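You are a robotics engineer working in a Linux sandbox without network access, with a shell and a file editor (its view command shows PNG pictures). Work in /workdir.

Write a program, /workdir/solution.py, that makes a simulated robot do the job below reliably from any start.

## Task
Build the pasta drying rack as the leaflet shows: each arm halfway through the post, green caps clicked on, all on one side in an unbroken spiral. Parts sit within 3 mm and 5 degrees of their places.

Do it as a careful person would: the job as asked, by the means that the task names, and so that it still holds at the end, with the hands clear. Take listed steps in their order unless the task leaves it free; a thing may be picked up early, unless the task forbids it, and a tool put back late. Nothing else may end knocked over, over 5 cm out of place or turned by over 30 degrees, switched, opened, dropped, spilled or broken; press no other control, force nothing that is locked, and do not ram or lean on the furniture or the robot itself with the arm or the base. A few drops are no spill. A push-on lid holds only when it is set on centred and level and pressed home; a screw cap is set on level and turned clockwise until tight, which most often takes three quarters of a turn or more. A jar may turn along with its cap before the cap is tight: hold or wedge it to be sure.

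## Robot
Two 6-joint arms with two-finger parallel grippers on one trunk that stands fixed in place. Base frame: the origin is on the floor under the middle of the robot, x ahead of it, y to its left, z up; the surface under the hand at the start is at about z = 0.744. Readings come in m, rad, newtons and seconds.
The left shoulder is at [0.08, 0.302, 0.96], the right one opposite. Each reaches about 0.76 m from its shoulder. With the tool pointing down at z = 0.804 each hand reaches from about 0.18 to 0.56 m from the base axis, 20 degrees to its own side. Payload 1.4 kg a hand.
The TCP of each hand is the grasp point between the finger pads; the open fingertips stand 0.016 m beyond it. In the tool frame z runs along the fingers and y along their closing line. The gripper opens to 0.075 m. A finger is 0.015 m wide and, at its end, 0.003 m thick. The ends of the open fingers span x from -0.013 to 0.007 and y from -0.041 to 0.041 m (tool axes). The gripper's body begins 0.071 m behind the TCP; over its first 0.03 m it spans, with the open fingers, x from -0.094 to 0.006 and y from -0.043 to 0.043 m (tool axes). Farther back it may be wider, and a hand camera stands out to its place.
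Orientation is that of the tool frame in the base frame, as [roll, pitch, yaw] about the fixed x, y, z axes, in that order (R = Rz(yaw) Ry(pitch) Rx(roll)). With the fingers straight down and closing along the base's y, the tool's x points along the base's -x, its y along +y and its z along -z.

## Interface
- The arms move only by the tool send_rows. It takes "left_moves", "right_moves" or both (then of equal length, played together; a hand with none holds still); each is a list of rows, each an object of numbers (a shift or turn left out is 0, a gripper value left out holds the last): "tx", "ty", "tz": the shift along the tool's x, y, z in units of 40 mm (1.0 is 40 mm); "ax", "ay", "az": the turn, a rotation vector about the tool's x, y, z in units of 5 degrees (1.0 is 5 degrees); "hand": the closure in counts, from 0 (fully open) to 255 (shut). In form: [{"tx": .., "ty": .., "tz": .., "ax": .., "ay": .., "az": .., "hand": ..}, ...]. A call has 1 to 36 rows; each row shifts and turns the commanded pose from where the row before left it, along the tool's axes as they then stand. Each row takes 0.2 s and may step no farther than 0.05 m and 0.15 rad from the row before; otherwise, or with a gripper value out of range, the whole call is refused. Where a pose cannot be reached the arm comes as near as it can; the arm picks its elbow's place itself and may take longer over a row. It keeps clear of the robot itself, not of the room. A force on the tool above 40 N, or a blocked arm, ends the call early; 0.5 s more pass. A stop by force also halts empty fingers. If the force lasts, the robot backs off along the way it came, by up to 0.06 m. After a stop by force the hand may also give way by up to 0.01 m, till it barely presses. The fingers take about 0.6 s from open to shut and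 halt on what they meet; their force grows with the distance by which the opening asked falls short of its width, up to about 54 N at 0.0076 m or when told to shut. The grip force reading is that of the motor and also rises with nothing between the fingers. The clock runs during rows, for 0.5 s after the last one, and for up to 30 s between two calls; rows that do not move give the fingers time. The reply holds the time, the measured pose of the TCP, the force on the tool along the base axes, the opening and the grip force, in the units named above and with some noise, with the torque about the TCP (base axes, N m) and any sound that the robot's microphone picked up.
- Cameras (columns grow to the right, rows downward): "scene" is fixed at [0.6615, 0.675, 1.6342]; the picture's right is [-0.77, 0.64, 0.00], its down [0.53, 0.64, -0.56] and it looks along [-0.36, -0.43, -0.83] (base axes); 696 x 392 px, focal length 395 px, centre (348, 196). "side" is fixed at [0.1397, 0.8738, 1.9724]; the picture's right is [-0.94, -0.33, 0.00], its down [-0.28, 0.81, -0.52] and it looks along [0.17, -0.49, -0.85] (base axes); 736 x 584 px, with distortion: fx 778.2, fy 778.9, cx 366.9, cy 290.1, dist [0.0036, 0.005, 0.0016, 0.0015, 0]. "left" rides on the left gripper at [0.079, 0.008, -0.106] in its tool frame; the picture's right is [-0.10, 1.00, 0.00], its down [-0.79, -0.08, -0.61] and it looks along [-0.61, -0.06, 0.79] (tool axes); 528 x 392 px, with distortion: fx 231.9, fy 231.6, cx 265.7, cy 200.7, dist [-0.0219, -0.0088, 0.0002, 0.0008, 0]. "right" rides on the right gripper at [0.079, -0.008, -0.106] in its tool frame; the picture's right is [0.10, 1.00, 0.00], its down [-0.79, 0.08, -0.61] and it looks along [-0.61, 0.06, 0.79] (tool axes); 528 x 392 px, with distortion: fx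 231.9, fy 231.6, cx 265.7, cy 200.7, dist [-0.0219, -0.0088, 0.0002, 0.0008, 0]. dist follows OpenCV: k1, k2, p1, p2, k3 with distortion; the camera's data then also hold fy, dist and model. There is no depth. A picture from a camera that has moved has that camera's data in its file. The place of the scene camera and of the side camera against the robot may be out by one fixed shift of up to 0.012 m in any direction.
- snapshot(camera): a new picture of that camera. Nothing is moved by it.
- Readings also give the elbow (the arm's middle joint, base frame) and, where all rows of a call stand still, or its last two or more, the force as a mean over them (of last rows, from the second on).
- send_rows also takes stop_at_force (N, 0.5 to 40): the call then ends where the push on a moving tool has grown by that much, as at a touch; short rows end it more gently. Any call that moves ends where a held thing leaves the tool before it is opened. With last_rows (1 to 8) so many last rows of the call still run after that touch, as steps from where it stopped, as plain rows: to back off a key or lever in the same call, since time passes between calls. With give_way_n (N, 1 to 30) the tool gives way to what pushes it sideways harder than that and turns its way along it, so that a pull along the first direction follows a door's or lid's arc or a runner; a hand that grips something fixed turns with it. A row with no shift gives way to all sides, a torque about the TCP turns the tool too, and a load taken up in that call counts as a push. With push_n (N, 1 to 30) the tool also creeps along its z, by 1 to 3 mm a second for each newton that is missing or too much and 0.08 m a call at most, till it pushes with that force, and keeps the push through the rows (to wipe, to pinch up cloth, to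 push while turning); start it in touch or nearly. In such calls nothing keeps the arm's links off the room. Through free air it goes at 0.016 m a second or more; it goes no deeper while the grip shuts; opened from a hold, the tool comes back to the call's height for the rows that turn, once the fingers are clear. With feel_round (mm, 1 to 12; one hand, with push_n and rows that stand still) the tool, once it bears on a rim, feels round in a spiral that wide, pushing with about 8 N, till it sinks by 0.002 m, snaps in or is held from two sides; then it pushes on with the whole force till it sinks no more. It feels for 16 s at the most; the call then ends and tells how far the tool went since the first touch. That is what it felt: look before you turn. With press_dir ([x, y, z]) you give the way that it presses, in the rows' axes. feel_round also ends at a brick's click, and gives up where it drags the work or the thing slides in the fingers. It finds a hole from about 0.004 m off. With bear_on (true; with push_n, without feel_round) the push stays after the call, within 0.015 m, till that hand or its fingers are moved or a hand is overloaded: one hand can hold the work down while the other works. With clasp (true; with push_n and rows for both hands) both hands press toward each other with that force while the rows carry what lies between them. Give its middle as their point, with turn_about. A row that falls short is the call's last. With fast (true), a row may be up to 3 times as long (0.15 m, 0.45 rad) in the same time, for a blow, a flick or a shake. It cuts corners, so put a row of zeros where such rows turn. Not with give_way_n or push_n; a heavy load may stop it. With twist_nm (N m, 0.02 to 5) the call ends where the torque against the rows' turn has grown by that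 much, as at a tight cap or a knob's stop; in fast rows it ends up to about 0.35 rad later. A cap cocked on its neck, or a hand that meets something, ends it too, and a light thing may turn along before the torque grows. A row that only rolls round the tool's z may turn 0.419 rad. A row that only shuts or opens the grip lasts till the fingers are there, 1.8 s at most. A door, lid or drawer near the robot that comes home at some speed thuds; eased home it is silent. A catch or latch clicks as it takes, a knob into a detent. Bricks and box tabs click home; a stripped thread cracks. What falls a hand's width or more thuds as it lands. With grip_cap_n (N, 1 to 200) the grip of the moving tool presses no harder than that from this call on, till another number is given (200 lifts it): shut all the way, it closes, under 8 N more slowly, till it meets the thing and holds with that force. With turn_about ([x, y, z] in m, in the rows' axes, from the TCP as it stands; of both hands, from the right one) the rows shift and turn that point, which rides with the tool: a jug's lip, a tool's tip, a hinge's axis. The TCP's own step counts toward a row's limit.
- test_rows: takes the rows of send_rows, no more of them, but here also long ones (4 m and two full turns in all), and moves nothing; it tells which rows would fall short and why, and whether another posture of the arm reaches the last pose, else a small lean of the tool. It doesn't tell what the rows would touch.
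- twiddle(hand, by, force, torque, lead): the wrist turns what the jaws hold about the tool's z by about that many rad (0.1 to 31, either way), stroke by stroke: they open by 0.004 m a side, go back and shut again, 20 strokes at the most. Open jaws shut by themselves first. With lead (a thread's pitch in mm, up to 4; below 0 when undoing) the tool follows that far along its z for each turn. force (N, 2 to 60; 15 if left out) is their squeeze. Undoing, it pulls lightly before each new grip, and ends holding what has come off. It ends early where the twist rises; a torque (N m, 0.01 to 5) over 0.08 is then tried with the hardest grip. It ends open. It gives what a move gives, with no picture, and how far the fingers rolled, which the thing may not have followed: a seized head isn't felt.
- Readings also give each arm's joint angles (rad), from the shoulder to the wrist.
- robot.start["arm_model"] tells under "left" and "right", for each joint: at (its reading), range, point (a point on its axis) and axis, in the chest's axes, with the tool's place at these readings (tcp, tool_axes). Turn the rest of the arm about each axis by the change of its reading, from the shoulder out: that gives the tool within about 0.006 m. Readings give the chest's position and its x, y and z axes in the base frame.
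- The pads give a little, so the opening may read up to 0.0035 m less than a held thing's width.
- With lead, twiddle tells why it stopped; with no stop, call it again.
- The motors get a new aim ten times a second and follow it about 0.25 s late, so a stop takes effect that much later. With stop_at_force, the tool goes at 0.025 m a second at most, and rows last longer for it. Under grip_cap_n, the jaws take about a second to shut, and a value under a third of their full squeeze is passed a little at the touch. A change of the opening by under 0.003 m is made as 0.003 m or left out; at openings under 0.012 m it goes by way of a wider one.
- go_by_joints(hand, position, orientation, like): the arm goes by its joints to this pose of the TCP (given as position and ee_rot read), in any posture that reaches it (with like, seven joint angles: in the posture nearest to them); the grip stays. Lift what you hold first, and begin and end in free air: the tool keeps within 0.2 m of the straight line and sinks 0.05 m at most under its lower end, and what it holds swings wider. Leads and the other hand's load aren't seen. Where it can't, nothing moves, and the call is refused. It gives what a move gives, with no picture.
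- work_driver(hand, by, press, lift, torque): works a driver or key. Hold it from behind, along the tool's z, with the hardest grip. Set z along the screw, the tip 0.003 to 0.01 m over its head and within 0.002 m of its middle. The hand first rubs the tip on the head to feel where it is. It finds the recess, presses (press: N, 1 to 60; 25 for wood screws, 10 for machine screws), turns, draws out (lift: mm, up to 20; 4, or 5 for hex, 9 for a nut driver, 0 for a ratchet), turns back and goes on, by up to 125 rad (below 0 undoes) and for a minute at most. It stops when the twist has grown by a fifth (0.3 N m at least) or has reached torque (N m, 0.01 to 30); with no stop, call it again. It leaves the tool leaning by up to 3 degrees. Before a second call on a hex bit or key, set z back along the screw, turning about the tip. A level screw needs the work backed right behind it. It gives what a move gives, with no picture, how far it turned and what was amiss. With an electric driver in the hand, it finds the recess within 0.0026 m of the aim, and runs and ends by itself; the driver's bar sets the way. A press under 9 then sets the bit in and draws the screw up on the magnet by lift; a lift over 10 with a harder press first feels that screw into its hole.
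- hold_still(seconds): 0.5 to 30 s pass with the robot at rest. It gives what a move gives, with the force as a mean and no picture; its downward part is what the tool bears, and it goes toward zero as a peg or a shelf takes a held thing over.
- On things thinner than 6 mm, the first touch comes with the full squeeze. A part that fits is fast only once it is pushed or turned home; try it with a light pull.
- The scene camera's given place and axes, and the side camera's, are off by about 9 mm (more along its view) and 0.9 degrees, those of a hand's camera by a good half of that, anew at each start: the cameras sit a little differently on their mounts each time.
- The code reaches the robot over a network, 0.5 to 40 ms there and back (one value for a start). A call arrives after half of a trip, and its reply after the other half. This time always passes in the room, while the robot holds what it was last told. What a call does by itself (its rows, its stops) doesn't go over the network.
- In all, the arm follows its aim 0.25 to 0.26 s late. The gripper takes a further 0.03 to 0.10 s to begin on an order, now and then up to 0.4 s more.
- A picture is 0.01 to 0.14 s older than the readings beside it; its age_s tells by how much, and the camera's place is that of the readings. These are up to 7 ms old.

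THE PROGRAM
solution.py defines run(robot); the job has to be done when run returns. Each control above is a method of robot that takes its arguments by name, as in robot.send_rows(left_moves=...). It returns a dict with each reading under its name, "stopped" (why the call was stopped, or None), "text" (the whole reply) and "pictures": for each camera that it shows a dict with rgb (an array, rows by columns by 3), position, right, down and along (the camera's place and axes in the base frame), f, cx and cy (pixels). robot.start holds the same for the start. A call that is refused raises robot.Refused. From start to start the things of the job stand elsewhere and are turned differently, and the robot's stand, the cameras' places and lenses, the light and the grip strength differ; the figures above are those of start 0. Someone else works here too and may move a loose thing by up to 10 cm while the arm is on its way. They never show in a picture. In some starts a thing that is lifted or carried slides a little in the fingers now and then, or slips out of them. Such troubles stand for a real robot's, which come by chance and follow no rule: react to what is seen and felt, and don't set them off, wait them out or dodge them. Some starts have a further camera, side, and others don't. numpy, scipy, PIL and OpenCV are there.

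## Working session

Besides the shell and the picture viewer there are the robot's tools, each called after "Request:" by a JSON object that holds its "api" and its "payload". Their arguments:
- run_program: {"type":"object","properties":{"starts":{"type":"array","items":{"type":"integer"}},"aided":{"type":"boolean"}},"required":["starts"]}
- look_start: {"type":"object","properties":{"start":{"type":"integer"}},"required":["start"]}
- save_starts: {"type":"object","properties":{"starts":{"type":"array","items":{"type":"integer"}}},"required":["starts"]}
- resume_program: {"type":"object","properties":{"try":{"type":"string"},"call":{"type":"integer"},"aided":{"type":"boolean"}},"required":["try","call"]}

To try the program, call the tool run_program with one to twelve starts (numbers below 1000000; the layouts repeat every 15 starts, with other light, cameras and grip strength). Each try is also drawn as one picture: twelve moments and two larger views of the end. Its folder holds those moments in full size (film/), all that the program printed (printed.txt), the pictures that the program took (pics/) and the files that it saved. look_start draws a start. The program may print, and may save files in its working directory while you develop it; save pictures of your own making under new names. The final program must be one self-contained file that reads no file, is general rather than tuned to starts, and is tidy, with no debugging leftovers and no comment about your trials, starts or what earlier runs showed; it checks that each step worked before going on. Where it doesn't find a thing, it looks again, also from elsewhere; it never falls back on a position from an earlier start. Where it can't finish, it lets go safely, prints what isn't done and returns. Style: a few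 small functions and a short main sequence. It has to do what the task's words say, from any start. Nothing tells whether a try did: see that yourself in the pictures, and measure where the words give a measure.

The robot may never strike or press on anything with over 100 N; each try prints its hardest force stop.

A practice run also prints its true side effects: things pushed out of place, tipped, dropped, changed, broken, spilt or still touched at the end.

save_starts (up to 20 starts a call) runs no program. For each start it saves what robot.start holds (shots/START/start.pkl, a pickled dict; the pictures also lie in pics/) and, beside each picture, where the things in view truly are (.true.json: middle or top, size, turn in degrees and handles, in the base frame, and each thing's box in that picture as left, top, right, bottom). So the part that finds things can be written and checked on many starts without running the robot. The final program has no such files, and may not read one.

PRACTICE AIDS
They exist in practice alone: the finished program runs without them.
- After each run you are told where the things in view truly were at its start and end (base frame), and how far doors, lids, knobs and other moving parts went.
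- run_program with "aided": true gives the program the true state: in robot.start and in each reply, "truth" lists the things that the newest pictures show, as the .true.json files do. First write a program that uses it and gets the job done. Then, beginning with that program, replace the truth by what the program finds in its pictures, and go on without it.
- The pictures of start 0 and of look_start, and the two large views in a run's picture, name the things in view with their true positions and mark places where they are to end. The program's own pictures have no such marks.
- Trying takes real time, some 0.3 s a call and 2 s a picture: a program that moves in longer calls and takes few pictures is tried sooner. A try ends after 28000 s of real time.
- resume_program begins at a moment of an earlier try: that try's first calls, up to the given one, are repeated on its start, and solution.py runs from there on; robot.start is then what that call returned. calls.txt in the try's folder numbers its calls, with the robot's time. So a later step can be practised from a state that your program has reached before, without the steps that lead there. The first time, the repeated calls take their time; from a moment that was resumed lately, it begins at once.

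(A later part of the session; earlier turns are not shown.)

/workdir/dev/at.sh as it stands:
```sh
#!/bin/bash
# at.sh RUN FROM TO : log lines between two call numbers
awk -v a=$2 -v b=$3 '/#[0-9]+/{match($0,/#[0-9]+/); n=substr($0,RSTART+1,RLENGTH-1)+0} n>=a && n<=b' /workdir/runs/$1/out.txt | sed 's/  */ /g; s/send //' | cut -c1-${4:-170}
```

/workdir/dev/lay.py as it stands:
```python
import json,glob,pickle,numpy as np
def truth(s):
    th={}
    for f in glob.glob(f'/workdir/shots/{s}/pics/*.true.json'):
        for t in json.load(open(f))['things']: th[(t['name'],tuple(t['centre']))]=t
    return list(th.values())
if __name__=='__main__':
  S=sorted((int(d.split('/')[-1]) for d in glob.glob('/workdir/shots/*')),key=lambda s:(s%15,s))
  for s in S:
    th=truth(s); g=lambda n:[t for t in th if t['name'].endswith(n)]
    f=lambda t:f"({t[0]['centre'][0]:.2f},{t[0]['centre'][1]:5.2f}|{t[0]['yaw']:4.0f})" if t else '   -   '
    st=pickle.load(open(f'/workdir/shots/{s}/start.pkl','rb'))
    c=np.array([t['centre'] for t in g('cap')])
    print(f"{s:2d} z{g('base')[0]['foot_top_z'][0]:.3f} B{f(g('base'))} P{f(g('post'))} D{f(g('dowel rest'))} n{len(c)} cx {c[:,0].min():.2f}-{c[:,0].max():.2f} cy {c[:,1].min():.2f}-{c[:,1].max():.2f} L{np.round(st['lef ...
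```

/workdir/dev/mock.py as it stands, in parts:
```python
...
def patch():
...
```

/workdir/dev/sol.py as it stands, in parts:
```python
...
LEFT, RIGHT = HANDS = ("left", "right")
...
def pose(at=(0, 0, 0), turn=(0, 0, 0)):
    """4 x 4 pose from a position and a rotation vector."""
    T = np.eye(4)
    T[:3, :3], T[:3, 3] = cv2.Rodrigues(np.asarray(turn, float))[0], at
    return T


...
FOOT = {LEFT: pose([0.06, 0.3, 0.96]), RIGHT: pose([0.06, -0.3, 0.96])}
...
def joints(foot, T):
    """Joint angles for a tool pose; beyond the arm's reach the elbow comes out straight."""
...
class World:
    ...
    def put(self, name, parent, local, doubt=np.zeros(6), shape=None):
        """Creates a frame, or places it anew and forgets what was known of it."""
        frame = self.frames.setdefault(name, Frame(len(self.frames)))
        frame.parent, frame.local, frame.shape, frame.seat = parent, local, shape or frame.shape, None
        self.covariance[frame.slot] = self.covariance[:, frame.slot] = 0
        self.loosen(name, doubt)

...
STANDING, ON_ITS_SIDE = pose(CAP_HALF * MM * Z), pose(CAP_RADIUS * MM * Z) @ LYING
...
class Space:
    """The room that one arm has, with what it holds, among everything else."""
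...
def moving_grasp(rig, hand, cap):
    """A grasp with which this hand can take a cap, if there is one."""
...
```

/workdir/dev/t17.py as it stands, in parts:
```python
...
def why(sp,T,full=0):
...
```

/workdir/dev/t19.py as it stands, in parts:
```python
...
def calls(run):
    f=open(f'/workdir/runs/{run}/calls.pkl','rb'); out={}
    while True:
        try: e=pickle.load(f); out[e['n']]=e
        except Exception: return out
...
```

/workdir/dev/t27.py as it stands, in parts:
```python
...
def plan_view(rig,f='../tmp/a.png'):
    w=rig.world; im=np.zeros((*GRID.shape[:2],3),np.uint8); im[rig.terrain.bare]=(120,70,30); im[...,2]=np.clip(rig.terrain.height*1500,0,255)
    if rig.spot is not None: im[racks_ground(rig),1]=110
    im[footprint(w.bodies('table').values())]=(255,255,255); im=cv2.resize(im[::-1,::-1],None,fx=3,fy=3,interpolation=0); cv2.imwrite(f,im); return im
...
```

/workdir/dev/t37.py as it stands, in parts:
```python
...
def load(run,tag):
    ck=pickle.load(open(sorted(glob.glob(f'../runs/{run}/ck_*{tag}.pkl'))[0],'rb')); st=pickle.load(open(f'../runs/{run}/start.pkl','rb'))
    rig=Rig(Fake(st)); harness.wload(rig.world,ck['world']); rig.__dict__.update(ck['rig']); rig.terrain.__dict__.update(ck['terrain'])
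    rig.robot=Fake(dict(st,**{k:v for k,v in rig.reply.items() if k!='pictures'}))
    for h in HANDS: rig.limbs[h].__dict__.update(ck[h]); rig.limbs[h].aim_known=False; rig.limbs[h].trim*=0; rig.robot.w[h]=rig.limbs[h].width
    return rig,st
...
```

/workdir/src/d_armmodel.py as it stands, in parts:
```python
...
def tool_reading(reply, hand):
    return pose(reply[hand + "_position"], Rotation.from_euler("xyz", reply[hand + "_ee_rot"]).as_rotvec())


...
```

```bash
cd /workdir && cat dev/mock.py; cd dev; python3 view.py "026_start46011" "[45,52,55,46]" 2 1.1 fit
```

```text
"""kinematics-only dry run of the planning on saved starts: python3 mock.py "[starts]" [v]"""
from cal import *
import cal,types,traceback,harness,os
from lay import truth
sol.TRACE=lambda *a:0
class Fake:
    Refused=RuntimeError
    def __init__(s,st):
        s.start=st; s.aim={h:tool_reading(st,h) for h in HANDS}; s.q={h:joints(FOOT[h],s.aim[h]) for h in HANDS}; s.w=dict.fromkeys(HANDS,.075); s.t=0; s.n=0
    def reply(s,text=''):
        r=dict(stopped=None,text=text,time_s=s.t); s.n+=1
        for h in HANDS:
            T=link_poses(FOOT[h],s.q[h])[-1]; r[h+'_position']=T[:3,3]; r[h+'_ee_rot']=Rotation.from_matrix(T[:3,:3]).as_euler('xyz'); r[h+'_grip_width']=s.w[h]; r[h+'_joint angles']=s.q[h]; r[h+'_ft_force']=[0,0,0]
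        return r
    def go_by_joints(s,hand,position,orientation,**k): s.aim[hand]=link_poses(FOOT[hand],s.q[hand])[-1]; return s.reply()
    def hold_still(s,seconds): s.t+=seconds; return s.reply()
    def send_rows(s,**kw):
        for h in HANDS:
            for r in kw.get(h+'_moves',[]):
                v=np.array([r.get(k,0) for k in('tx','ty','tz','ax','ay','az')])*np.repeat([.04,5*DEG],3); assert norm(v[:3])<.05 and norm(v[3:])<.15,v
                s.aim[h]=s.aim[h]@pose(v[:3],v[3:]); a=joints(FOOT[h],s.aim[h]); s.q[h]=np.clip(s.q[h],a-STICTION,a+STICTION); s.t+=.2
                if 'hand' in r: s.w[h]=.075*(1-r['hand']/255)
        s.t+=.5; return s.reply('snap' if len(kw)==2 else '')
def make(s):
    if isinstance(s,str):
        import t37; rig,st=t37.load(s,'step1'); rig.terrain.add(rig.world,Picture('scene',st['pictures']['scene'],rig.casts['scene'])); return rig
    st=pickle.load(open(f'/workdir/shots/{s}/start.pkl','rb')); rig=Rig(Fake(st)); w=rig.world; f=f'/workdir/tmp/mock{s}.pkl'
    if not os.path.exists(f):
        for c in ["scene","side","left","right"]*2: study(rig,Picture(c,st['pictures'][c],rig.casts[c]),AS_LAID_OUT)
        for t in truth(s):
            if t['name']=='drying rack post' and missing(w,['post']): w.put('post','table',pose([*t['centre'][:2],0],(t['yaw']+90)*DEG*Z)@lying(POST,33,90)[0])
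        for c,t in zip(CAPS,[t for t in truth(s) if t['name']=='arm end cap']): w.put(c,'table',pose([*t['centre'][:2],.011]))
        rig.terrain.add(w,Picture('scene',st['pictures']['scene'],rig.casts['scene']))
        pickle.dump((harness.wstate(w),rig.terrain.__dict__),open(f,'wb'))
    a,rig.terrain.__dict__=pickle.load(open(f,'rb')); harness.wload(w,a)
    if w['arm 0'][0,2]<0: w.put('arm rest','table',w.frames['arm rest'].local@pose(turn=np.pi*Z)); print('flipped',end=' ')
    rig.terrain.bare|=grown(footprint(w.bodies('table').values()),.045); rig.terrain.add(w,Picture('scene',st['pictures']['scene'],rig.casts['scene']))
    rig.doubtful=set(); return rig
def check(rig,camera,names,moved=1,if_in_view=0):
    if not names or if_in_view: return
    rig.robot.t+=.5; w=rig.world; o=Outline(w,Picture(camera,rig.robot.start['pictures'][camera]),names); w.covariance*=.3
    bad=[n for i,n in enumerate(names) if (o.owners==i).sum()<6]
    if bad: raise Setback(f'unseen {bad} by {camera}')
grip0=Rig.grip
def grip(rig,hand,width):
    grip0(rig,hand,width or (.038 if rig.limbs[hand].width>.06 else .02)); rig.limbs[hand].shut=width==0; return rig.limbs[hand].width
def feel(rig,hand,camera,target,entry,tip,depth,force):
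    w=rig.world; rig.check(camera,[rig.held(hand),target]); rig.glide(hand,tool_for(w,hand,rig.held(hand),w[target]@entry@pose(.008*Z)@inv(tip)))
def slid(w,p,n,a):
    w=w.copy(); w.loosen(n,spread(1,0)); return 1,w
def patch():
    Rig.check=check; Rig.grip=grip; sol.feel_in=feel; Limb.strain=lambda *a:0; Rig.picture=lambda *a:0; sol.TRIES=1; sol.slid_to_fit=slid
    keep={}
    def mr(rig,cap,d):
        keep.update({c:rig.world.frames[c].local for c in awkward_caps(rig)}); keep[cap]=pose(d)@keep[cap]
    def sv(rig,*a,**k):
        park(rig,*HANDS)
        while keep: c,T=keep.popitem(); rig.world.put(c,'table',T)
    sol.survey=sv; sol.MOCK_RAKE=mr
if __name__=='__main__':
  patch(); fit0=sol.fit
  for s in eval(sys.argv[1]):
    sol.fit=fit0; sol.LOG=lambda *a:0; t=time.time(); rig=make(s); L=[]; sol.fit=lambda *a,**k:0
    sol.LOG=lambda *a:L.append(a) if a[0].strip() not in('settle','find','centre','centre end','thread','swing','squeeze','post miss','slide') else 0
    try:
        for i,(step,*args) in enumerate(sol.STEPS): L.append(('STEP',i,round(rig.robot.t),round(time.time()-t))); step(rig,*args)
        res='OK'
    except Setback as e: res=f'step {i} {e} @'+'>'.join(f.name for f in traceback.extract_tb(e.__traceback__)[1:] if f.name not in('persist','best_of','<lambda>'))
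    if len(sys.argv)>2: print(' '.join(('\n' if a[0]=='STEP' else '')+' '.join(map(str,a)) for a in L))
    print(s,res,'t',round(rig.robot.t),'n',rig.robot.n,'cpu',round(time.time()-t),*[np.hstack(a[1:]).astype(int) for a in L if a[0]=='spot'],[a[1:] for a in L if a[0]=='ARM'][:1],[a[1] for a in L if a[0]=='turn' and abs(a[1])>5],'rake',sum(a[0]=='rake' for a in L),'over',[a[2][0] for a in L if 'take over' in str(a)],'moved',sum('put down' in str(a) for a in L),'low',[(a[1],a[2][0]) for a in L if 'best' in a[0] and a[2][0]<7],flush=True)
   scene b:97 p:98 c0:100 c1:100 c2:100 c3:100 c4:0 c5:100
   left  b:92 p:91 c3:100 c4:67
   left  b:94 p:91 c3:100 c4:62
   side  b:96 p:96 c0:89 c1:100 c2:100 c3:97 c4:86 c5:100 a0:79 a1:91 a2:78 a3:78 a4:92 a5:94
```

View /workdir/tmp/a.png

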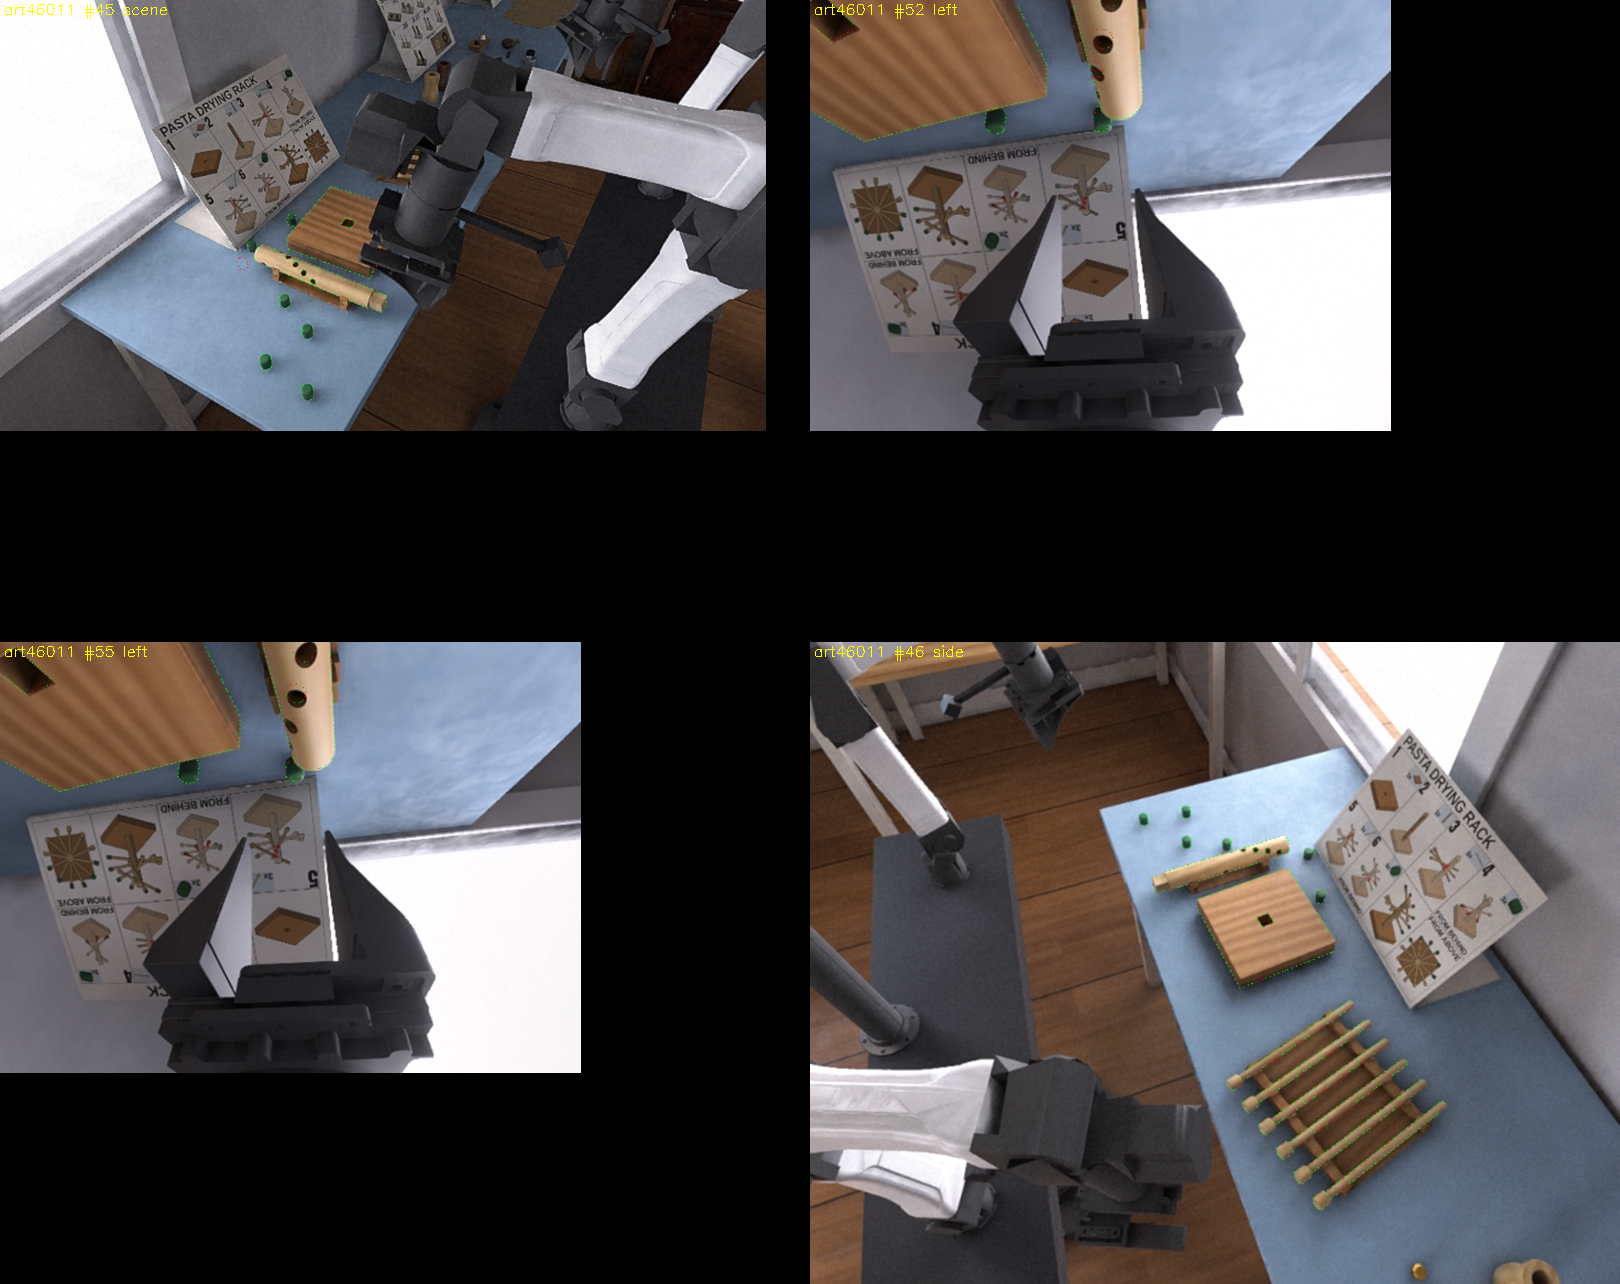

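```bash
cd /workdir/dev && cat t37.py | head -12; cat > t50.py <<'E'
"""why no way at a checkpoint: helper"""
from t27 import *
import t37
def reasons(f):
    rec=[]; m0=Space.merit
    def merit(sp,*P): rec.append((sp,P)); return m0(sp,*P)
    Space.merit=merit
    try: r=f()
    except Setback as e: r=e
    Space.merit=m0; c=collections.defaultdict(list)
    for sp,P in rec[::max(1,len(rec)//600)]:
        ys=[why(sp,T,1) for T in P]; y=next((y for y in ys if y[0]=='J'),None) or min(ys,key=lambda y:y[1]); c[y[0],y[2]].append(y[1])
    print('->',r if r is None or isinstance(r,Exception) else 'ok',len(rec),{k:(len(v),max(v)) for k,v in c.items()})
if __name__=='__main__':
    patch(); sol.LOG=print; rig,st=t37.load('026_start46011','step5'); w=rig.world; print(w['cap 4'][:3,3],w['base'][:3,3])
    reasons(lambda:moving_grasp(rig,LEFT,'cap 4'))
    w.put('cap 4','table',pose([.765,.251,0])@STANDING)
    reasons(lambda:moving_grasp(rig,LEFT,'cap 4'))
    plan_view(rig)
E
python3 t50.py
```

```text
from t27 import *
import glob
def load(run,tag):
    ck=pickle.load(open(sorted(glob.glob(f'../runs/{run}/ck_*{tag}.pkl'))[0],'rb')); st=pickle.load(open(f'../runs/{run}/start.pkl','rb'))
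    rig=Rig(Fake(st)); harness.wload(rig.world,ck['world']); rig.__dict__.update(ck['rig']); rig.terrain.__dict__.update(ck['terrain'])
    rig.robot=Fake(dict(st,**{k:v for k,v in rig.reply.items() if k!='pictures'}))
    for h in HANDS: rig.limbs[h].__dict__.update(ck[h]); rig.limbs[h].aim_known=False; rig.limbs[h].trim*=0; rig.robot.w[h]=rig.limbs[h].width
    return rig,st
if __name__=='__main__':
    ims=[]; seen=set()
    for d in sorted(glob.glob('../runs/'+sys.argv[1]))[::-1]:
        run=d.split('/')[-1]; s=int(run.split('start')[1])
[0.764 0.253 0.751] [0.516 0.037 0.778]
-> None 20 {('J', 2): (8, 0), ('J', 3): (2, 0), ('J', 5): (10, 0)}
  best move cap 4 (15, 3)
-> ok 23 {('J', 2): (22, 0), ('g', ''): (1, 9)}
```

View /workdir/tmp/a.png

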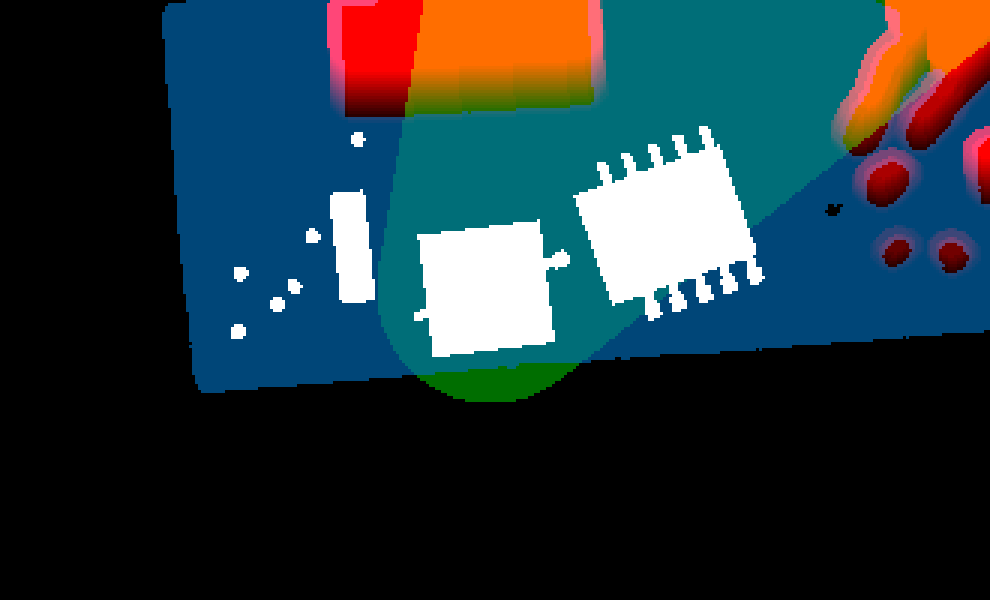

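```bash
cd /workdir && python3 - <<'E'
import glob,re,numpy as np
for f in sorted(glob.glob('runs/02[4-6]_*/out.txt')):
    L=[l for l in open(f) if 'stance' in l or 'STEP' in l or 'best' in l]; out=[]
    for a,b in zip(L,L[1:]+['']):
        if 'stance' in a:
            v=np.array(a.split('[')[1].strip(']\n').split(),int); n=max(1,round(v.max()/98))
            if 'stance' not in b or int(max(map(int,b.split('[')[1].strip(']\n').split())))<v.max(): out.append(f'n{n} st{v[0]//n} up{v[1]//n} ly{v[2:].max()//n}')
    if out: print(f[5:20],out)
E
cat src/j_post.py
```

```text
025_start10014/ ['n3 st66 up55 ly98', 'n3 st64 up46 ly85', 'n3 st46 up36 ly101', 'n3 st54 up47 ly100']
025_start101/ou ['n3 st80 up63 ly82', 'n3 st65 up54 ly91', 'n3 st104 up85 ly78', 'n3 st102 up93 ly94']
025_start20006/ ['n3 st103 up77 ly83', 'n3 st101 up93 ly80', 'n3 st76 up65 ly82']
025_start202/ou ['n3 st101 up93 ly94', 'n3 st100 up93 ly94', 'n3 st64 up44 ly101']
025_start303/ou ['n3 st106 up92 ly98', 'n3 st71 up85 ly77', 'n3 st108 up91 ly68']
025_start407/ou ['n3 st108 up87 ly77', 'n3 st92 up79 ly107', 'n2 st102 up71 ly88']
025_start508/ou ['n3 st103 up91 ly94', 'n3 st59 up52 ly102', 'n3 st101 up82 ly103']
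025_start611/ou ['n3 st106 up93 ly100', 'n3 st106 up93 ly97', 'n3 st106 up93 ly99']
026_start40003/ ['n3 st108 up84 ly72']
026_start46011/ ['n2 st96 up82 ly101']
# ---------------------------------------------------------------- the post

POST_PINCH = np.array([-0.004, 0, -0.001])
TENON_TIP = pose(-TENON_LENGTH * MM * Z, np.pi * X)
PLAY_IN_SOCKET = spread((0.4, 0.4, 0.5), (0.8, 0.8, 2))
RACK_RADIUS = np.sqrt(2) * BASE_HALF * MM
HANDY_SPOT, HANDY_HEADING = np.array([0.48, 0.01]), 78 * DEG


def hole(k):
    """The pose that arm k is to have in the post's frame."""
    return pose(HOLE_HEIGHTS[k] * MM * Z, HOLE_TURNS[k] * Z) @ LYING


def hole_heading(post, k):
    return heading((post @ hole(k))[:3, 2])


def over_socket(quarter, gap=-TENON_LENGTH):
    return pose((TENON_LENGTH + gap) * MM * Z, quarter * np.pi / 2 * Z)


def stand_post(world, quarter):
    """Takes in that the post stands in the base; of its two like sides, the one to the left is to have the caps."""
    quarter += 2 * (not -35 * DEG < hole_heading(world["base"] @ over_socket(quarter), 0) < 145 * DEG)
    world.put("post", "base", over_socket(quarter), PLAY_IN_SOCKET)
    world.seat("post", "base", over_socket(quarter), PLAY_IN_SOCKET)


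def find_post_in_socket(world, picture):
    """A post that left the hand may have dropped into its socket."""
    trial = world.copy()
    stand_post(trial, 0)
    if shown(trial, picture, ["post"], fit(trial, picture, ["base", "post"])) > 0.8:
        world.become(trial)


def holes_shown(world, picture, roll):
    """How clearly the post's holes show where it would have them if it were rolled by so many degrees."""
    post, camera = world["post"] @ pose(turn=roll * DEG * Z), world[picture.camera]
    mouths = np.array([post @ hole(k) @ pose(turn=end * X) @ pose((POST_RADIUS + 0.5) * MM * Z)
                       for k in range(6) for end in (0, np.pi)])
    points, eye = mouths[:, :3, 3], camera[:3, 3]
    pixels = np.array([picture.project(apply(inv(camera), points + step * post[:3, 2])) for step in (0, -0.012, 0.012)])
    seen = picture.holds(pixels[0]) & (np.sum(unit(eye - points) * mouths[:, :3, 2], axis=1) > 0.5) & ~world.hidden(eye, points)
    middle, *beside = sample(picture.light, pixels)
    contrast = (norm(beside - middle, axis=2) / norm(beside, axis=2)).min(0)
    return np.sum(np.minimum(contrast, 0.5)[seen] - 0.2)


def roll_post_to_its_holes(world, picture):
    """The outline hardly tells how the post is rolled; the dark mouths of its holes do."""
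    seated = "post" in world.on("base")
    scores = {roll: holes_shown(world, picture, roll) - 0.15 * (roll % 90 > 0) for roll in range(0, 180, 90 if seated else 5)}
    roll = max(scores, key=scores.get)
    LOG('   holes', roll, round(scores[roll], 2), round(scores[0], 2), round(scores[90], 2))  # DEV
    if scores[roll] > max(scores[0], 0) + 0.3:
        if seated:
            stand_post(world, round(heading(world.frames["post"].local[:3, 0]) / (np.pi / 2)) + 1)
        else:
            world.relabel("post", pose(turn=roll * DEG * Z))
            world.loosen("post", spread(0, 5 * Z))


def seating_poses(world, grasp, quarter):
    over, home = (world["base"] @ over_socket(quarter, gap) @ grasp for gap in (25, -TENON_LENGTH))
    return over, home, backed(home)


def handy_quarters(rig):
    """The ways round in which the post can stand in its socket and leave room for threading the first arm."""
    merits = [np.clip(first_arm_merit(rig, quarter), 0, 0.02) for quarter in (0, 1)]
    LOG('  quarters', np.array(merits) / MM)  # DEV
    return [quarter for quarter in range(4) if merits[quarter % 2] == max(merits)]


def seating_merit(rig, quarters, hand, grasp):
    room = later_space(rig, hand, holding(rig.world, hand, "post", grasp), POST_OPENING)
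    return max(room.merit(*seating_poses(rig.world, grasp, quarter)) for quarter in quarters)


def take_post(rig, quarters):
    """Takes the post, if it can be done with a grasp that can also seat it."""
    world, spaces = rig.world, {hand: rig.space(hand, width=POST_OPENING) for hand in HANDS}

    def merit_now(option):
        return picking_merit(spaces[option[0]], world["post"] @ option[1])

    def merit(option):
        return merit_now(option) > 0 and min(merit_now(option), seating_merit(rig, quarters, *option) - 0.004)

    options = [((abs(along - 140) + abs(pitch - 95) + 50 * (hand == RIGHT)) * 1e-4,
                (hand, rod_grasp(along, pitch, from_the_top(world["post"]), POST_PINCH)))
               for hand in HANDS for along in (100, 115, 130, 145, 160) for pitch in range(45, 121, 5)]
    world.loosen("post", spread(0, 3 * Z))
    try:
        hand, grasp = best_of(options, merit, "take the post", 0.012)
    except NoWay:
        hand, grasp = best_of(options, merit_now, "take the post", 0.012)
    pick(rig, hand, "post", grasp)


def seat_post(rig, hand, quarters):
    world, room, watcher = rig.world, later_space(rig, hand, rig.world, POST_OPENING), OTHER[hand]
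    grasp = inv(world["post"]) @ world[hand]
    options = [(0.005 * abs(wrap(hole_heading(world["base"] @ over_socket(quarter), 0) - HANDY_HEADING, np.pi)), quarter)
               for quarter in quarters]
    quarter = best_of(options, lambda quarter: room.merit(*seating_poses(world, grasp, quarter)), "seat the post", 0.025)

    def tool(gap):
        return tool_for(world, hand, "post", world["base"] @ over_socket(quarter, gap))

    bring(rig, hand, raised(world["base"] @ over_socket(quarter, 0), 0.025))
    eyes, way = [], rig.space(hand).swept(*seating_poses(world, inv(world["post"]) @ world[hand], quarter))
    for gap in (10, 6):
        eyes = [rig.look_from(watcher, "post", [TENON_TIP[:3, 3]], pitches=(22, 35, 50), earlier=eyes, reserved=way)]
        rig.check(watcher, ["base", "post"], 0.3)
        rig.glide(hand, tool(gap))
    feel_in(rig, hand, watcher, "base", over_socket(quarter, 0) @ TENON_TIP, TENON_TIP, depth=3, force=2.5)
    for force in (10, 18, 25):
        for share in (0, 1, 0):
            rig.glide(hand, tool(-TENON_LENGTH), speed=0.04, push=(apply(world[hand], POST_PINCH), -share * force * Z))
        rig.check(watcher, ["base", "post"])
        LOG('post miss', offset(world["base"] @ over_socket(quarter), world["post"]) / spread(1, 1))  # DEV
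        if offset(world["base"], world["post"])[2] < 0.0035:
            stand_post(world, quarter)
            return let_go(rig, hand)
    raise Setback("the post did not go home")


def mount_post(rig):
    """Seats the post; a hand that cannot do so with the grasp that it has passes it to the other."""
    world, quarters = rig.world, handy_quarters(rig)
    if "post" in world.on("table"):
        take_post(rig, quarters)
    for _ in range(3):
        hand = world.frames["post"].parent
        if hand in HANDS:
            grasp = inv(world["post"]) @ world[hand]
            if seating_merit(rig, quarters, hand, grasp) > 0.004:
                seat_post(rig, hand, quarters)
            else:
                hand_over(rig, hand, rod_grasp(*((125, 92) if grasp[2, 3] > 0.18 else (240, 115)), 0, POST_PINCH),
                          later_merit=functools.partial(seating_merit, rig, quarters, OTHER[hand]))
    if "post" not in world.on("base"):
        raise Setback("the post is not in the base")
    for hand in HANDS:
        rig.check(hand, ["base", "post"], if_in_view=True)
    park(rig, RIGHT)


def work_spot(rig):
    """The nearest place between the arms where the rack has room to turn."""
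    world = rig.world
    others = [body for name, body in world.bodies("table").items() if name not in CAPS + ["post"] + world.parts("base")]
    room = distance_to(footprint(others) | (rig.terrain.height > 0.025)) - RACK_RADIUS
    cost = np.maximum(norm(GRID - HANDY_SPOT, axis=2), 0.04) + 0.3 * norm(GRID - world["base"][:2, 3], axis=2)
    cost += 8 * np.maximum(0.012 - room, 0) + 8 * np.maximum(0.115 - rig.terrain.inland, 0)
    LOG('spot', GRID.reshape(-1, 2)[cost.argmin()] / MM, round(room.flat[cost.argmin()] / MM), round(rig.terrain.inland.flat[cost.argmin()] / MM))  # DEV
    return GRID.reshape(-1, 2)[cost.argmin()]


def racks_ground(rig):
    """The cells that the base slides over, and those that the finished rack screens from the left arm."""
    way = hull(footprint([(BASE, pose([*share * (rig.spot - rig.world["base"][:2, 3]), 0]) @ rig.world["base"])
                          for share in (0, 1)]))
    rays, rack = GRID - FOOT[LEFT][:2, 3], rig.spot - FOOT[LEFT][:2, 3]
    nearest = unit(rays) * np.clip(unit(rays) @ rack, 0, norm(rays, axis=2))[..., None]
    return grown(way, 0.025) | (norm(nearest - rack, axis=2) < 0.19)


def hold_post(rig, *shifts):
    """Grips the standing post low down, in a way that allows for these shifts."""
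    world, space = rig.world, rig.space(LEFT, width=POST_OPENING)
    free = rig.space(LEFT, width=POST_OPENING, without=world.parts("base"))

    def merit(grasp):
        T = world["post"] @ grasp
        later = [free.merit(pose(shift) @ T, pose(shift) @ backed(T)) for shift in shifts]
        return min([space.merit(T, backed(T, 0.025), backed(T)), *later])

    facing = heading(apply(inv(world["post"]), FOOT[LEFT][:3, 3])) / DEG + 180
    grasps = [(along * 1e-4 + abs(aside) * 4e-5, rod_grasp(along, 90 + pitch, facing + aside, POST_PINCH))
              for along, pitch in ((45, 35), (60, 28), (80, 20), (100, 12)) for aside in range(-60, 61, 15)]
    take_hold(rig, LEFT, "post", best_of(grasps, merit, "hold the post", 0.014))


def slide_rack(rig):
    """Slides the rack by its post to where both hands can work on it."""
    world = rig.world
    if norm(rig.spot - world["base"][:2, 3]) < 0.012:
        return
    hold_post(rig, np.r_[rig.spot - world["base"][:2, 3], 0])
    for _ in range(4):
        way, pinch = np.r_[rig.spot - world["base"][:2, 3], 0], apply(world[LEFT], POST_PINCH)
        LOG('slide', way / MM)  # DEV
        if norm(way) < 0.008:
            break
        try:
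            rig.glide(LEFT, pose(way) @ world[LEFT], speed=0.06, push=(pinch, 8 * unit(way)))
            rig.glide(LEFT, world[LEFT], push=TOUCHING)
        finally:
            move_rack(world, apply(world[LEFT], POST_PINCH) - pinch, 0)
        rig.check(LEFT, ["post", "base"], 5)
    let_go(rig, LEFT)
    rig.check(LEFT, ["post", "base"], 2)


def move_rack(world, shift, turn):
    """Takes in that the rack has slid and turned on the table."""
    frame = world.frames["base"]
    frame.local, world.known = pose(shift * (X + Y)) @ frame.local @ pose(turn=turn * Z), {}
    return world
```

```bash
cd /workdir && bash dev/at.sh 026_start40003 239 243 140 | grep -vE '^ #|find'; bash dev/at.sh 026_start45005 348 358 140;  bash dev/at.sh 026_start47002 635 643 140; bash dev/at.sh 026_start50008 211 216 200; cd dev; python3 view.py "026_start40003" "[240,242]" 2 1.0 pre
```

```text
 see#239 scene b:99 p:86 c0:0 a0:95 a1:99 a2:91 | b[0,-1,-2]y33t0 p[0,-2,0]y-148t0
 forget cap 0
 see#240 side b:99 p:98 a0:92 a1:74 a2:84 | b[0,-1,-2]y33t0 p[0,-3,0]y-148t0
 slid arm 1 0.8888888888888888 -110.01957712816183
 see#241 left b:100 a0:71 | b[0,-1,-2]y33t0
 see#242 right b:86 p:100 a0:98 a1:27 a2:93 | b[0,-1,-2]y33t0 p[0,-3,0]y-148t0
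 slid arm 1 0.9393939393939394 110.39978413378611
 #348 t485 l n1 [529.5 188.8 918.4] F [4.3, 1.7, -0.7] w 0.0186
 settle left [ 0.2 -3.9 0.7]
 #349 t485 l n1 [529.1 188.9 918. ] F [-0.1, -0.8, -0.3] w 0.0186
 settle left [-0.3 -4.3 0.7]
 #350 t486 l n1 [528.9 189.5 919.2] F [-3.2, -3.2, -0.4] w 0.0186
 settle left [-0.6 -3.1 0.3]
 #351 t487 l n1 [530.3 190.4 922.1] F [-2.0, -1.7, -1.9] w 0.0186
 settle left [ 0.7 -0.2 -0.9]
 #352 t488 l n1 [529.3 185. 922.7] F [3.5, 2.7, -2.4] w 0.0186
 #353 t490 l n7 [528.2 174.5 922.9] F [3.9, 0.6, -2.4] w 0.0186
 see#354 left b:100 p:99 c0:100 c2:94 a0:86 a1:97 a2:100 a3:44 | b[-2,5,1]y-54t0 p[-3,3,3]y-144t0 c2[-3,5,2] a1[-3,3,1]
 dab [ 1.2 -0.2 -3.8] [ 1.2 0.4 -0.3] [-0.4 1.2 10. ] [-1.1 -0. 10.2 0.3 -0. 0.6]
 #355 t491 l n1 [530.1 172.4 923.3] F [1.4, 1.7, -1.1] w 0.0186
 #356 t492 l n3 [529.3 170.6 922.7] F [-4.4, 2.0, 0.3] w 0.0186
 squeeze 6 [ 2.3 0.1 128.3] [-4.4, 2.0, 0.3] [-1.1, -5.8, -0.8]
 #357 t493 l n3 [528.7 168.7 922.7] F [-5.4, 6.3, 1.4] w 0.0186
 squeeze 12 [ 4.3 -0.3 124.3] [-5.4, 6.3, 1.4] [-0.2, -11.9, -0.5]
 #358 t494 l n3 [528. 167.3 922.7] F [4.0, 13.0, -0.6] w 0.0186 !! ['heard: snap']
 squeeze 18 [ 6.6 -0.1 120.4] [4.0, 13.0, -0.6] [-0.4, -16.2, 0.1]
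 #635 t863 l n1 [ 541. 120.5 1010.9] F [-10.4, -3.8, -0.7] w 0.0189
 settle left [-1.3 1.5 -0.2]
 #636 t864 l n1 [ 540.4 120.4 1007.4] F [6.1, 2.1, 0.2] w 0.0189
 settle left [ 1.5 -0.3 0.2]
 #637 t864 l n1 [ 540.2 120.4 1009.2] F [-1.7, -1.1, -0.7] w 0.0189
 settle left [-0.2 0.2 0.2]
 #638 t865 l n1 [ 540. 116.6 1008.8] F [5.0, 3.2, 0.7] w 0.0189
 #639 t867 l n7 [ 537.7 106.8 1009. ] F [8.3, 3.3, -0.2] w 0.0189
 see#640 left b:100 p:94 c4:100 c5:100 a0:99 a1:97 a2:93 a3:94 a4:93 a5:100 | b[-2,3,-1]y-56t0 p[-2,3,-1]y123t0 c5[-3,3,-1] a4[-2,1,-1]
 dab [-0.2 0.2 -2.8] [-0.1 0.1 0.9] [-1.1 -0.5 11. ] [-0.6 -0.9 10.8 -0.2 -0.3 0.4]
 #641 t868 l n1 [ 539.3 105.7 1008.9] F [-5.8, -0.8, -1.7] w 0.0189
 #642 t869 l n3 [ 537.9 104.5 1008.5] F [-6.1, 2.9, -0.4] w 0.0189
 squeeze 6 [ 1.6 0.5 128.2] [-6.1, 2.9, -0.4] [-1.2, -5.9, 0.6]
 #643 t871 l n3 [ 537.6 102.7 1008.6] F [-5.5, 7.0, -0.6] w 0.0189
 squeeze 12 [ 3.3 0.2 124.3] [-5.5, 7.0, -0.6] [0.1, -10.3, -0.2]
 #211 t283 r n6 [ 351.9 -357.4 805.6] F [0.2, 0.1, -1.4] w 0.0187
 best thread arm 2 (22, 1)
 #212 t287 r n15 [ 544.9 -310.8 941.2] F [4.6, -1.5, 0.4] w 0.0187
 see#213 right b:74 a2:99 | b[1,-1,0]y34t0 a2[-2,-1,1]
 #214 t292 l n19 [546.5 -39.3 984.3] F [7.6, -1.1, 1.3] w 0.0437
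SETBACK Setback('the left arm did not get where it was sent') ['mount_arm', 'thread_arm', 'look_from', 'travel', 'follow']
 #215 t293 r n1 [ 544.6 -309.8 941.5] F [0.7, -0.6, -0.8] w 0.0187
 #216 t294 go_b l n0 [548.8 -37.3 983.3] F [-6.2, 1.4, -1.1] w 0.0437
```

View /workdir/tmp/a.png

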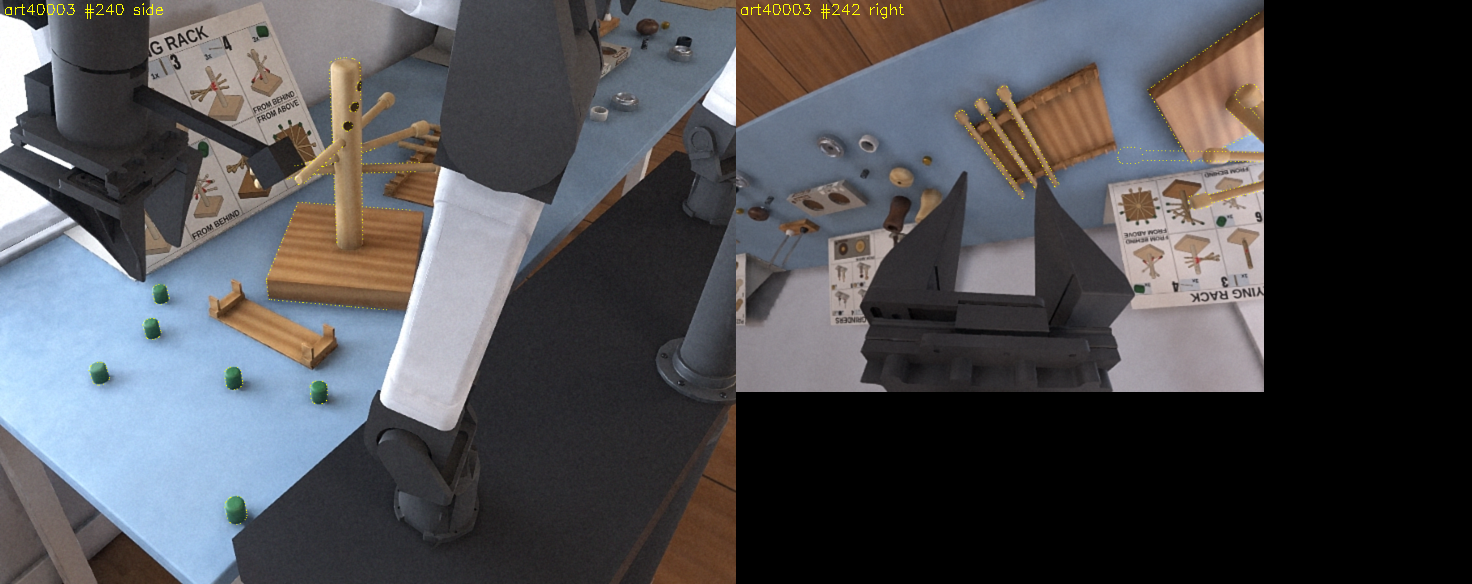

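```bash
cd /workdir && bash dev/at.sh 026_start45005 359 367 140;  bash dev/at.sh 026_start47002 644 652 140; cat src/d_armmodel.py; cd dev; python3 - <<'E'
from cal import *
import pickle
np.set_printoptions(precision=3,suppress=True,linewidth=200)
for run,ns in (('45005',range(359,366)),('47002',range(645,651)),('50008',(214,))):
    f=open(f'../runs/026_start{run}/calls.pkl','rb')
    while 1:
        try: e=pickle.load(f)
        except Exception: break
        if e['n'] in ns:
            q=joints(FOOT[LEFT],tool_reading(e['r'],LEFT)); a=joints(FOOT[LEFT],e['aim'][LEFT]); print(run,e['n'],q,a-q)
E
```

```text
 #359 t496 l n6 [529.8 171.9 921.9] F [-1.8, 0.5, 0.1] w 0.0186
 #360 t497 l n2 [529.8 171.4 923.6] F [-1.0, -0.5, -0.3] w 0.0437
 #361 t499 l n6 [522.3 221.6 931.8] F [-6.6, -5.3, 0.5] w 0.0437
SETBACK Setback('the left arm did not get where it was sent') ['mount_cap', 'press_cap', 'let_go', 'withdraw', 'glide', 'follow']
 #362 t500 go_b l n0 [522.7 221. 933.2] F [2.3, 1.9, -0.8] w 0.0437
 #363 t500 l n1 [521.3 221.2 932. ] F [-5.9, -5.1, -0.2] w 0.0437
 #364 t502 r n2 [490.2 -82.4 915. ] F [-0.8, -0.8, -0.6] w 0.0437
 #365 t503 r n6 [ 485.4 -113. 952.8] F [-1.7, 0.0, -0.5] w 0.0437
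 #366 t504 go_b l n0 [520.9 220.5 932.6] F [-0.2, 0.9, 0.5] w 0.0437
 #367 t508 l n14 [ 282. 373.1 1061.2] F [-1.4, 0.5, -2.7] w 0.0437
 #644 t872 l n3 [ 536.4 100.4 1009. ] F [-2.9, 14.7, 0.7] w 0.0189 !! ['heard: snap']
 squeeze 18 [ 4.2 0.2 120. ] [-2.9, 14.7, 0.7] [-3.1, -16.1, -0.5]
 #645 t874 l n7 [ 539.1 105.1 1008.5] F [-2.9, 0.8, 0.1] w 0.0189
 #646 t875 l n2 [ 538.5 105.6 1008.4] F [-0.3, -0.1, -0.5] w 0.0437
 #647 t876 l n6 [ 536.3 152.2 1016.9] F [8.1, 3.4, 0.1] w 0.0437
SETBACK Setback('the left arm did not get where it was sent') ['mount_cap', 'press_cap', 'let_go', 'withdraw', 'glide', 'follow']
 #648 t877 go_b l n0 [ 535.9 151.9 1017. ] F [1.1, 0.7, 0.8] w 0.0437
 #649 t878 l n1 [ 536.5 153.9 1021.5] F [-7.4, -2.8, -0.4] w 0.0437
 #650 t879 r n2 [ 482.6 -155.1 999.1] F [-3.2, -0.3, -0.8] w 0.0437
 #651 t881 r n6 [ 475.8 -184.5 1038.4] F [-1.9, 0.7, -2.0] w 0.0437
 #652 t882 go_b l n0 [ 536.8 153.2 1018.3] F [2.6, 1.9, -0.8] w 0.0437
# ---------------------------------------------------------------- the robot's true shape

JOINT_DOUBT = np.array([0.3, 0.8, 0.3, 2.2, 2.2, 2.2])
SAG = np.array([0, 0.9, 0.55, 3.0, 6.7, 0]) * DEG
STICTION = np.array([0.12, 0.3, 0.28, 0.2, 0.2, 0.18]) * DEG
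STIFFNESS = np.array([80, 80, 80, 10, 10, 10])
BACKLASH = 0.12 * DEG
TOUCHING = np.zeros(3), np.zeros(3)


def tool_reading(reply, hand):
    return pose(reply[hand + "_position"], Rotation.from_euler("xyz", reply[hand + "_ee_rot"]).as_rotvec())


def torques(poses, point, force):
    """The joint torques from a force (base axes) at a point (tool axes), given the poses of links and tool."""
    links = np.array(poses[:6])
    moments = np.cross(apply(poses[6], point) - links[:, :3, 3], force)
    return np.einsum("ni,nij,nj->n", moments, links[:, :3, :3], JOINT_AXIS)


def sag(q):
    """How far each joint bends under the hand's weight."""
    return SAG * torques(link_poses(pose(), q), [-0.044, 0, -0.09], -Z)


class Limb:
    """One robot arm in the world: its motors' angles, bent by sag, backlash and the estimated errors."""

    def __init__(self, world, hand, reading, camera_pose):
        self.world, self.hand, self.aim, self.aim_known = world, hand, reading, False
        self.q, self.slack, self.width = joints(FOOT[hand], reading), 0.0, 0.075
        self.wanted, self.lead, self.trim = self.q, np.zeros(6), np.zeros(6)
        self.push, self.refuge, self.shut, self.sighted = TOUCHING, None, False, False
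        self.mount = inv(reading) @ camera_pose
        self.links = [f"{hand} link {i}" for i in range(6)]
        world.put(hand + " foot", None, FOOT[hand], spread((8, 8, 5), (0.4, 1.4, 0.3)))
        for i, parent in enumerate([hand + " foot"] + self.links[:-1]):
            world.put(self.links[i], parent, pose(), spread(0, JOINT_AXIS[i] * JOINT_DOUBT[i]), LINKS[i])
        world.put(hand, self.links[-1], TCP, shape=PALM)
        world.put(hand + " camera", hand, self.mount, spread((4, 4, 8), 0.4), CAMERA)
        for side, shape in FINGERS.items():
            world.put(f"{hand} finger {side}", hand, pose(), shape=shape)
        self.follow(reading)
        world.constrain(hand, None, reading, spread(6, 5), reading)

    def follow(self, reading):
        """Takes in a new reading of the tool's pose; the farther the arm went, the less its fine error holds."""
        q = joints(FOOT[self.hand], reading)
        self.slack = np.clip(self.slack - 0.5 * (q[0] - self.q[0]), -BACKLASH, BACKLASH)
        for name, at, axis, angle in zip(self.links, JOINT_AT, JOINT_AXIS, q + sag(q) + self.slack * np.eye(6)[0]):
            self.world.read(name, pose(at, axis * angle))
        open_fingers(self.world, self.hand, self.width)
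        moved = min(np.abs(q - self.q).max() / (8 * DEG), 1)
        if moved == 1:
            self.world.put(self.hand, self.links[-1], TCP)
        self.world.loosen(self.hand, spread(0.3, 0.08) * np.sqrt(moved))
        self.world.loosen(self.hand, spread(0, 0.06 * Z) * moved**0.25, about=FOOT[self.hand])
        self.q = q

    def sight(self, picture):
        """Takes in the pose that comes with a picture; the first good view of the fingers places the camera."""
        self.follow(picture.given_pose @ inv(self.mount))
        if not self.sighted and self.width > 0.07:
            shares = fit(self.world, picture, [f"{self.hand} finger {side}" for side in FINGERS], needed=0.75)
            self.sighted = min(shares.values(), default=0) >= 0.75

    def offsets(self):
        return np.array([cv2.Rodrigues(self.world.frames[name].local[:3, :3])[0][:, 0] @ axis
                         for name, axis in zip(self.links, JOINT_AXIS)])

    def angles(self, T):
        """The motors' angles that truly bring the tool to this pose."""
        q = joints(self.world[self.hand + " foot"], T @ inv(self.world.frames[self.hand].local) @ TCP)
        return q - self.offsets() - sag(q)

    def poses(self, q):
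        """The true poses of links and tool at these angles of the motors."""
        return link_poses(self.world[self.hand + " foot"], q + self.offsets() + sag(q))

    def nearest(self, T):
        """Angles within the joints' range that bring the tool to a pose, or nearly."""
        q = self.angles(T)
        if leeway(q) > 0:
            return q
        best = least_squares(lambda q: offset(T, self.poses(q)[-1]) / spread(12, 6),
                             np.clip(q, JOINT_MIN + 0.01, JOINT_MAX - 0.01), bounds=(JOINT_MIN, JOINT_MAX), max_nfev=30)
        if norm(best.fun) > 1:
            raise Setback(f"the {self.hand} arm cannot reach that far")
        return best.x

    def strain(self, q, point, force):
        """How far the soft joints must aim beyond q to bear the load and exert a force at a point (tool axes)."""
        poses, to_tool = self.poses(q), inv(self.world[self.hand])
        loads = [(apply(to_tool @ T, shape.centre), shape.weight * Z)
                 for shape, T in self.world.bodies(self.hand).values() if shape.weight]
        return sum(torques(poses, *load) for load in [*loads, (point, poses[-1][:3, :3] @ force)]) / STIFFNESS

    def aims(self, path, push=None):
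        """Where the motors must aim to pass these angles in spite of friction, load and drift.

        A push is a point and a force, which then ride with the tool."""
        to_tool, aims = inv(self.world[self.hand]), []
        point, force = push or TOUCHING
        point, force = apply(to_tool, point) if force.any() else self.push[0], to_tool[:3, :3] @ force
        ramp = int(norm(force - self.push[1]) / 3) + 1
        for i in range(max(len(path), ramp)):
            before, self.wanted = self.wanted if i else self.q, path[min(i, len(path) - 1)]
            self.lead = np.clip(self.lead + self.wanted - before, -STICTION, STICTION)
            pushed = force + (self.push[1] - force) * max(0, 1 - (i + 1) / ramp)
            aims.append(self.wanted + self.lead + self.trim + self.strain(self.wanted, point, pushed))
        self.push = point, force
        return np.clip(aims, JOINT_MIN - 0.02, JOINT_MAX + 0.02)

    def line(self, poses):
        """Joint angles along straight lines from where the tool is through these poses."""
        poses = [self.world[self.hand], *poses]
        path = np.array([self.nearest(between(A, B, share))
                         for A, B in zip(poses, poses[1:]) for share in np.linspace(0, 1, 12)])
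        return path + self.q - path[0]

    def learn_drift(self):
        self.trim = np.clip(self.trim + 0.5 * np.clip(self.wanted - self.q, -0.6 * DEG, 0.6 * DEG), -DEG, DEG)


def open_fingers(world, hand, width):
    for side in FINGERS:
        world.read(f"{hand} finger {side}", pose(side * width / 2 * Y))
45005 359 [ 0.089  0.927 -0.214  0.47  -1.369 -0.818] [-0.004 -0.007 -0.004  0.001 -0.011  0.004]
45005 360 [ 0.088  0.928 -0.218  0.473 -1.376 -0.815] [-0.003 -0.007  0.    -0.002 -0.005  0.001]
45005 361 [ 0.192  1.104 -0.616  1.284 -1.387 -0.202] [-0.002 -0.017  0.028 -0.044 -0.001 -0.035]
45005 362 [ 0.19   1.098 -0.611  1.274 -1.388 -0.21 ] [ 0.001  0.006 -0.004  0.01   0.     0.008]
45005 363 [ 0.191  1.101 -0.609  1.286 -1.388 -0.2  ] [-0.001 -0.015  0.021 -0.03  -0.006 -0.022]
45005 364 [ 0.191  1.102 -0.612  1.294 -1.39  -0.195] [ 0.    -0.016  0.024 -0.038 -0.004 -0.027]
45005 365 [ 0.191  1.102 -0.612  1.294 -1.39  -0.195] [ 0.    -0.016  0.024 -0.038 -0.004 -0.027]
47002 645 [-0.05   0.918 -0.543  0.799 -1.339 -1.041] [-0.001  0.001 -0.01   0.01   0.006  0.008]
47002 646 [-0.049  0.916 -0.542  0.806 -1.336 -1.034] [-0.002  0.004 -0.012  0.003  0.003  0.002]
47002 647 [ 0.043  1.049 -0.846  1.329 -1.358 -0.664] [ 0.005  0.031 -0.071  0.069 -0.002  0.029]
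47002 648 [ 0.042  1.057 -0.862  1.35  -1.356 -0.653] [ 0.001 -0.008  0.017 -0.02  -0.002 -0.011]
47002 649 [ 0.046  1.079 -0.92   1.406 -1.361 -0.635] [ 0.003 -0.006  0.018 -0.018 -0.002 -0.007]
47002 650 [ 0.046  1.079 -0.921  1.406 -1.361 -0.636] [ 0.003 -0.006  0.019 -0.018 -0.002 -0.006]
50008 214 [-0.366  0.929 -0.714  0.581 -1.184  0.754] [-0.003  0.03  -0.048  0.027 -0.011  0.013]
```

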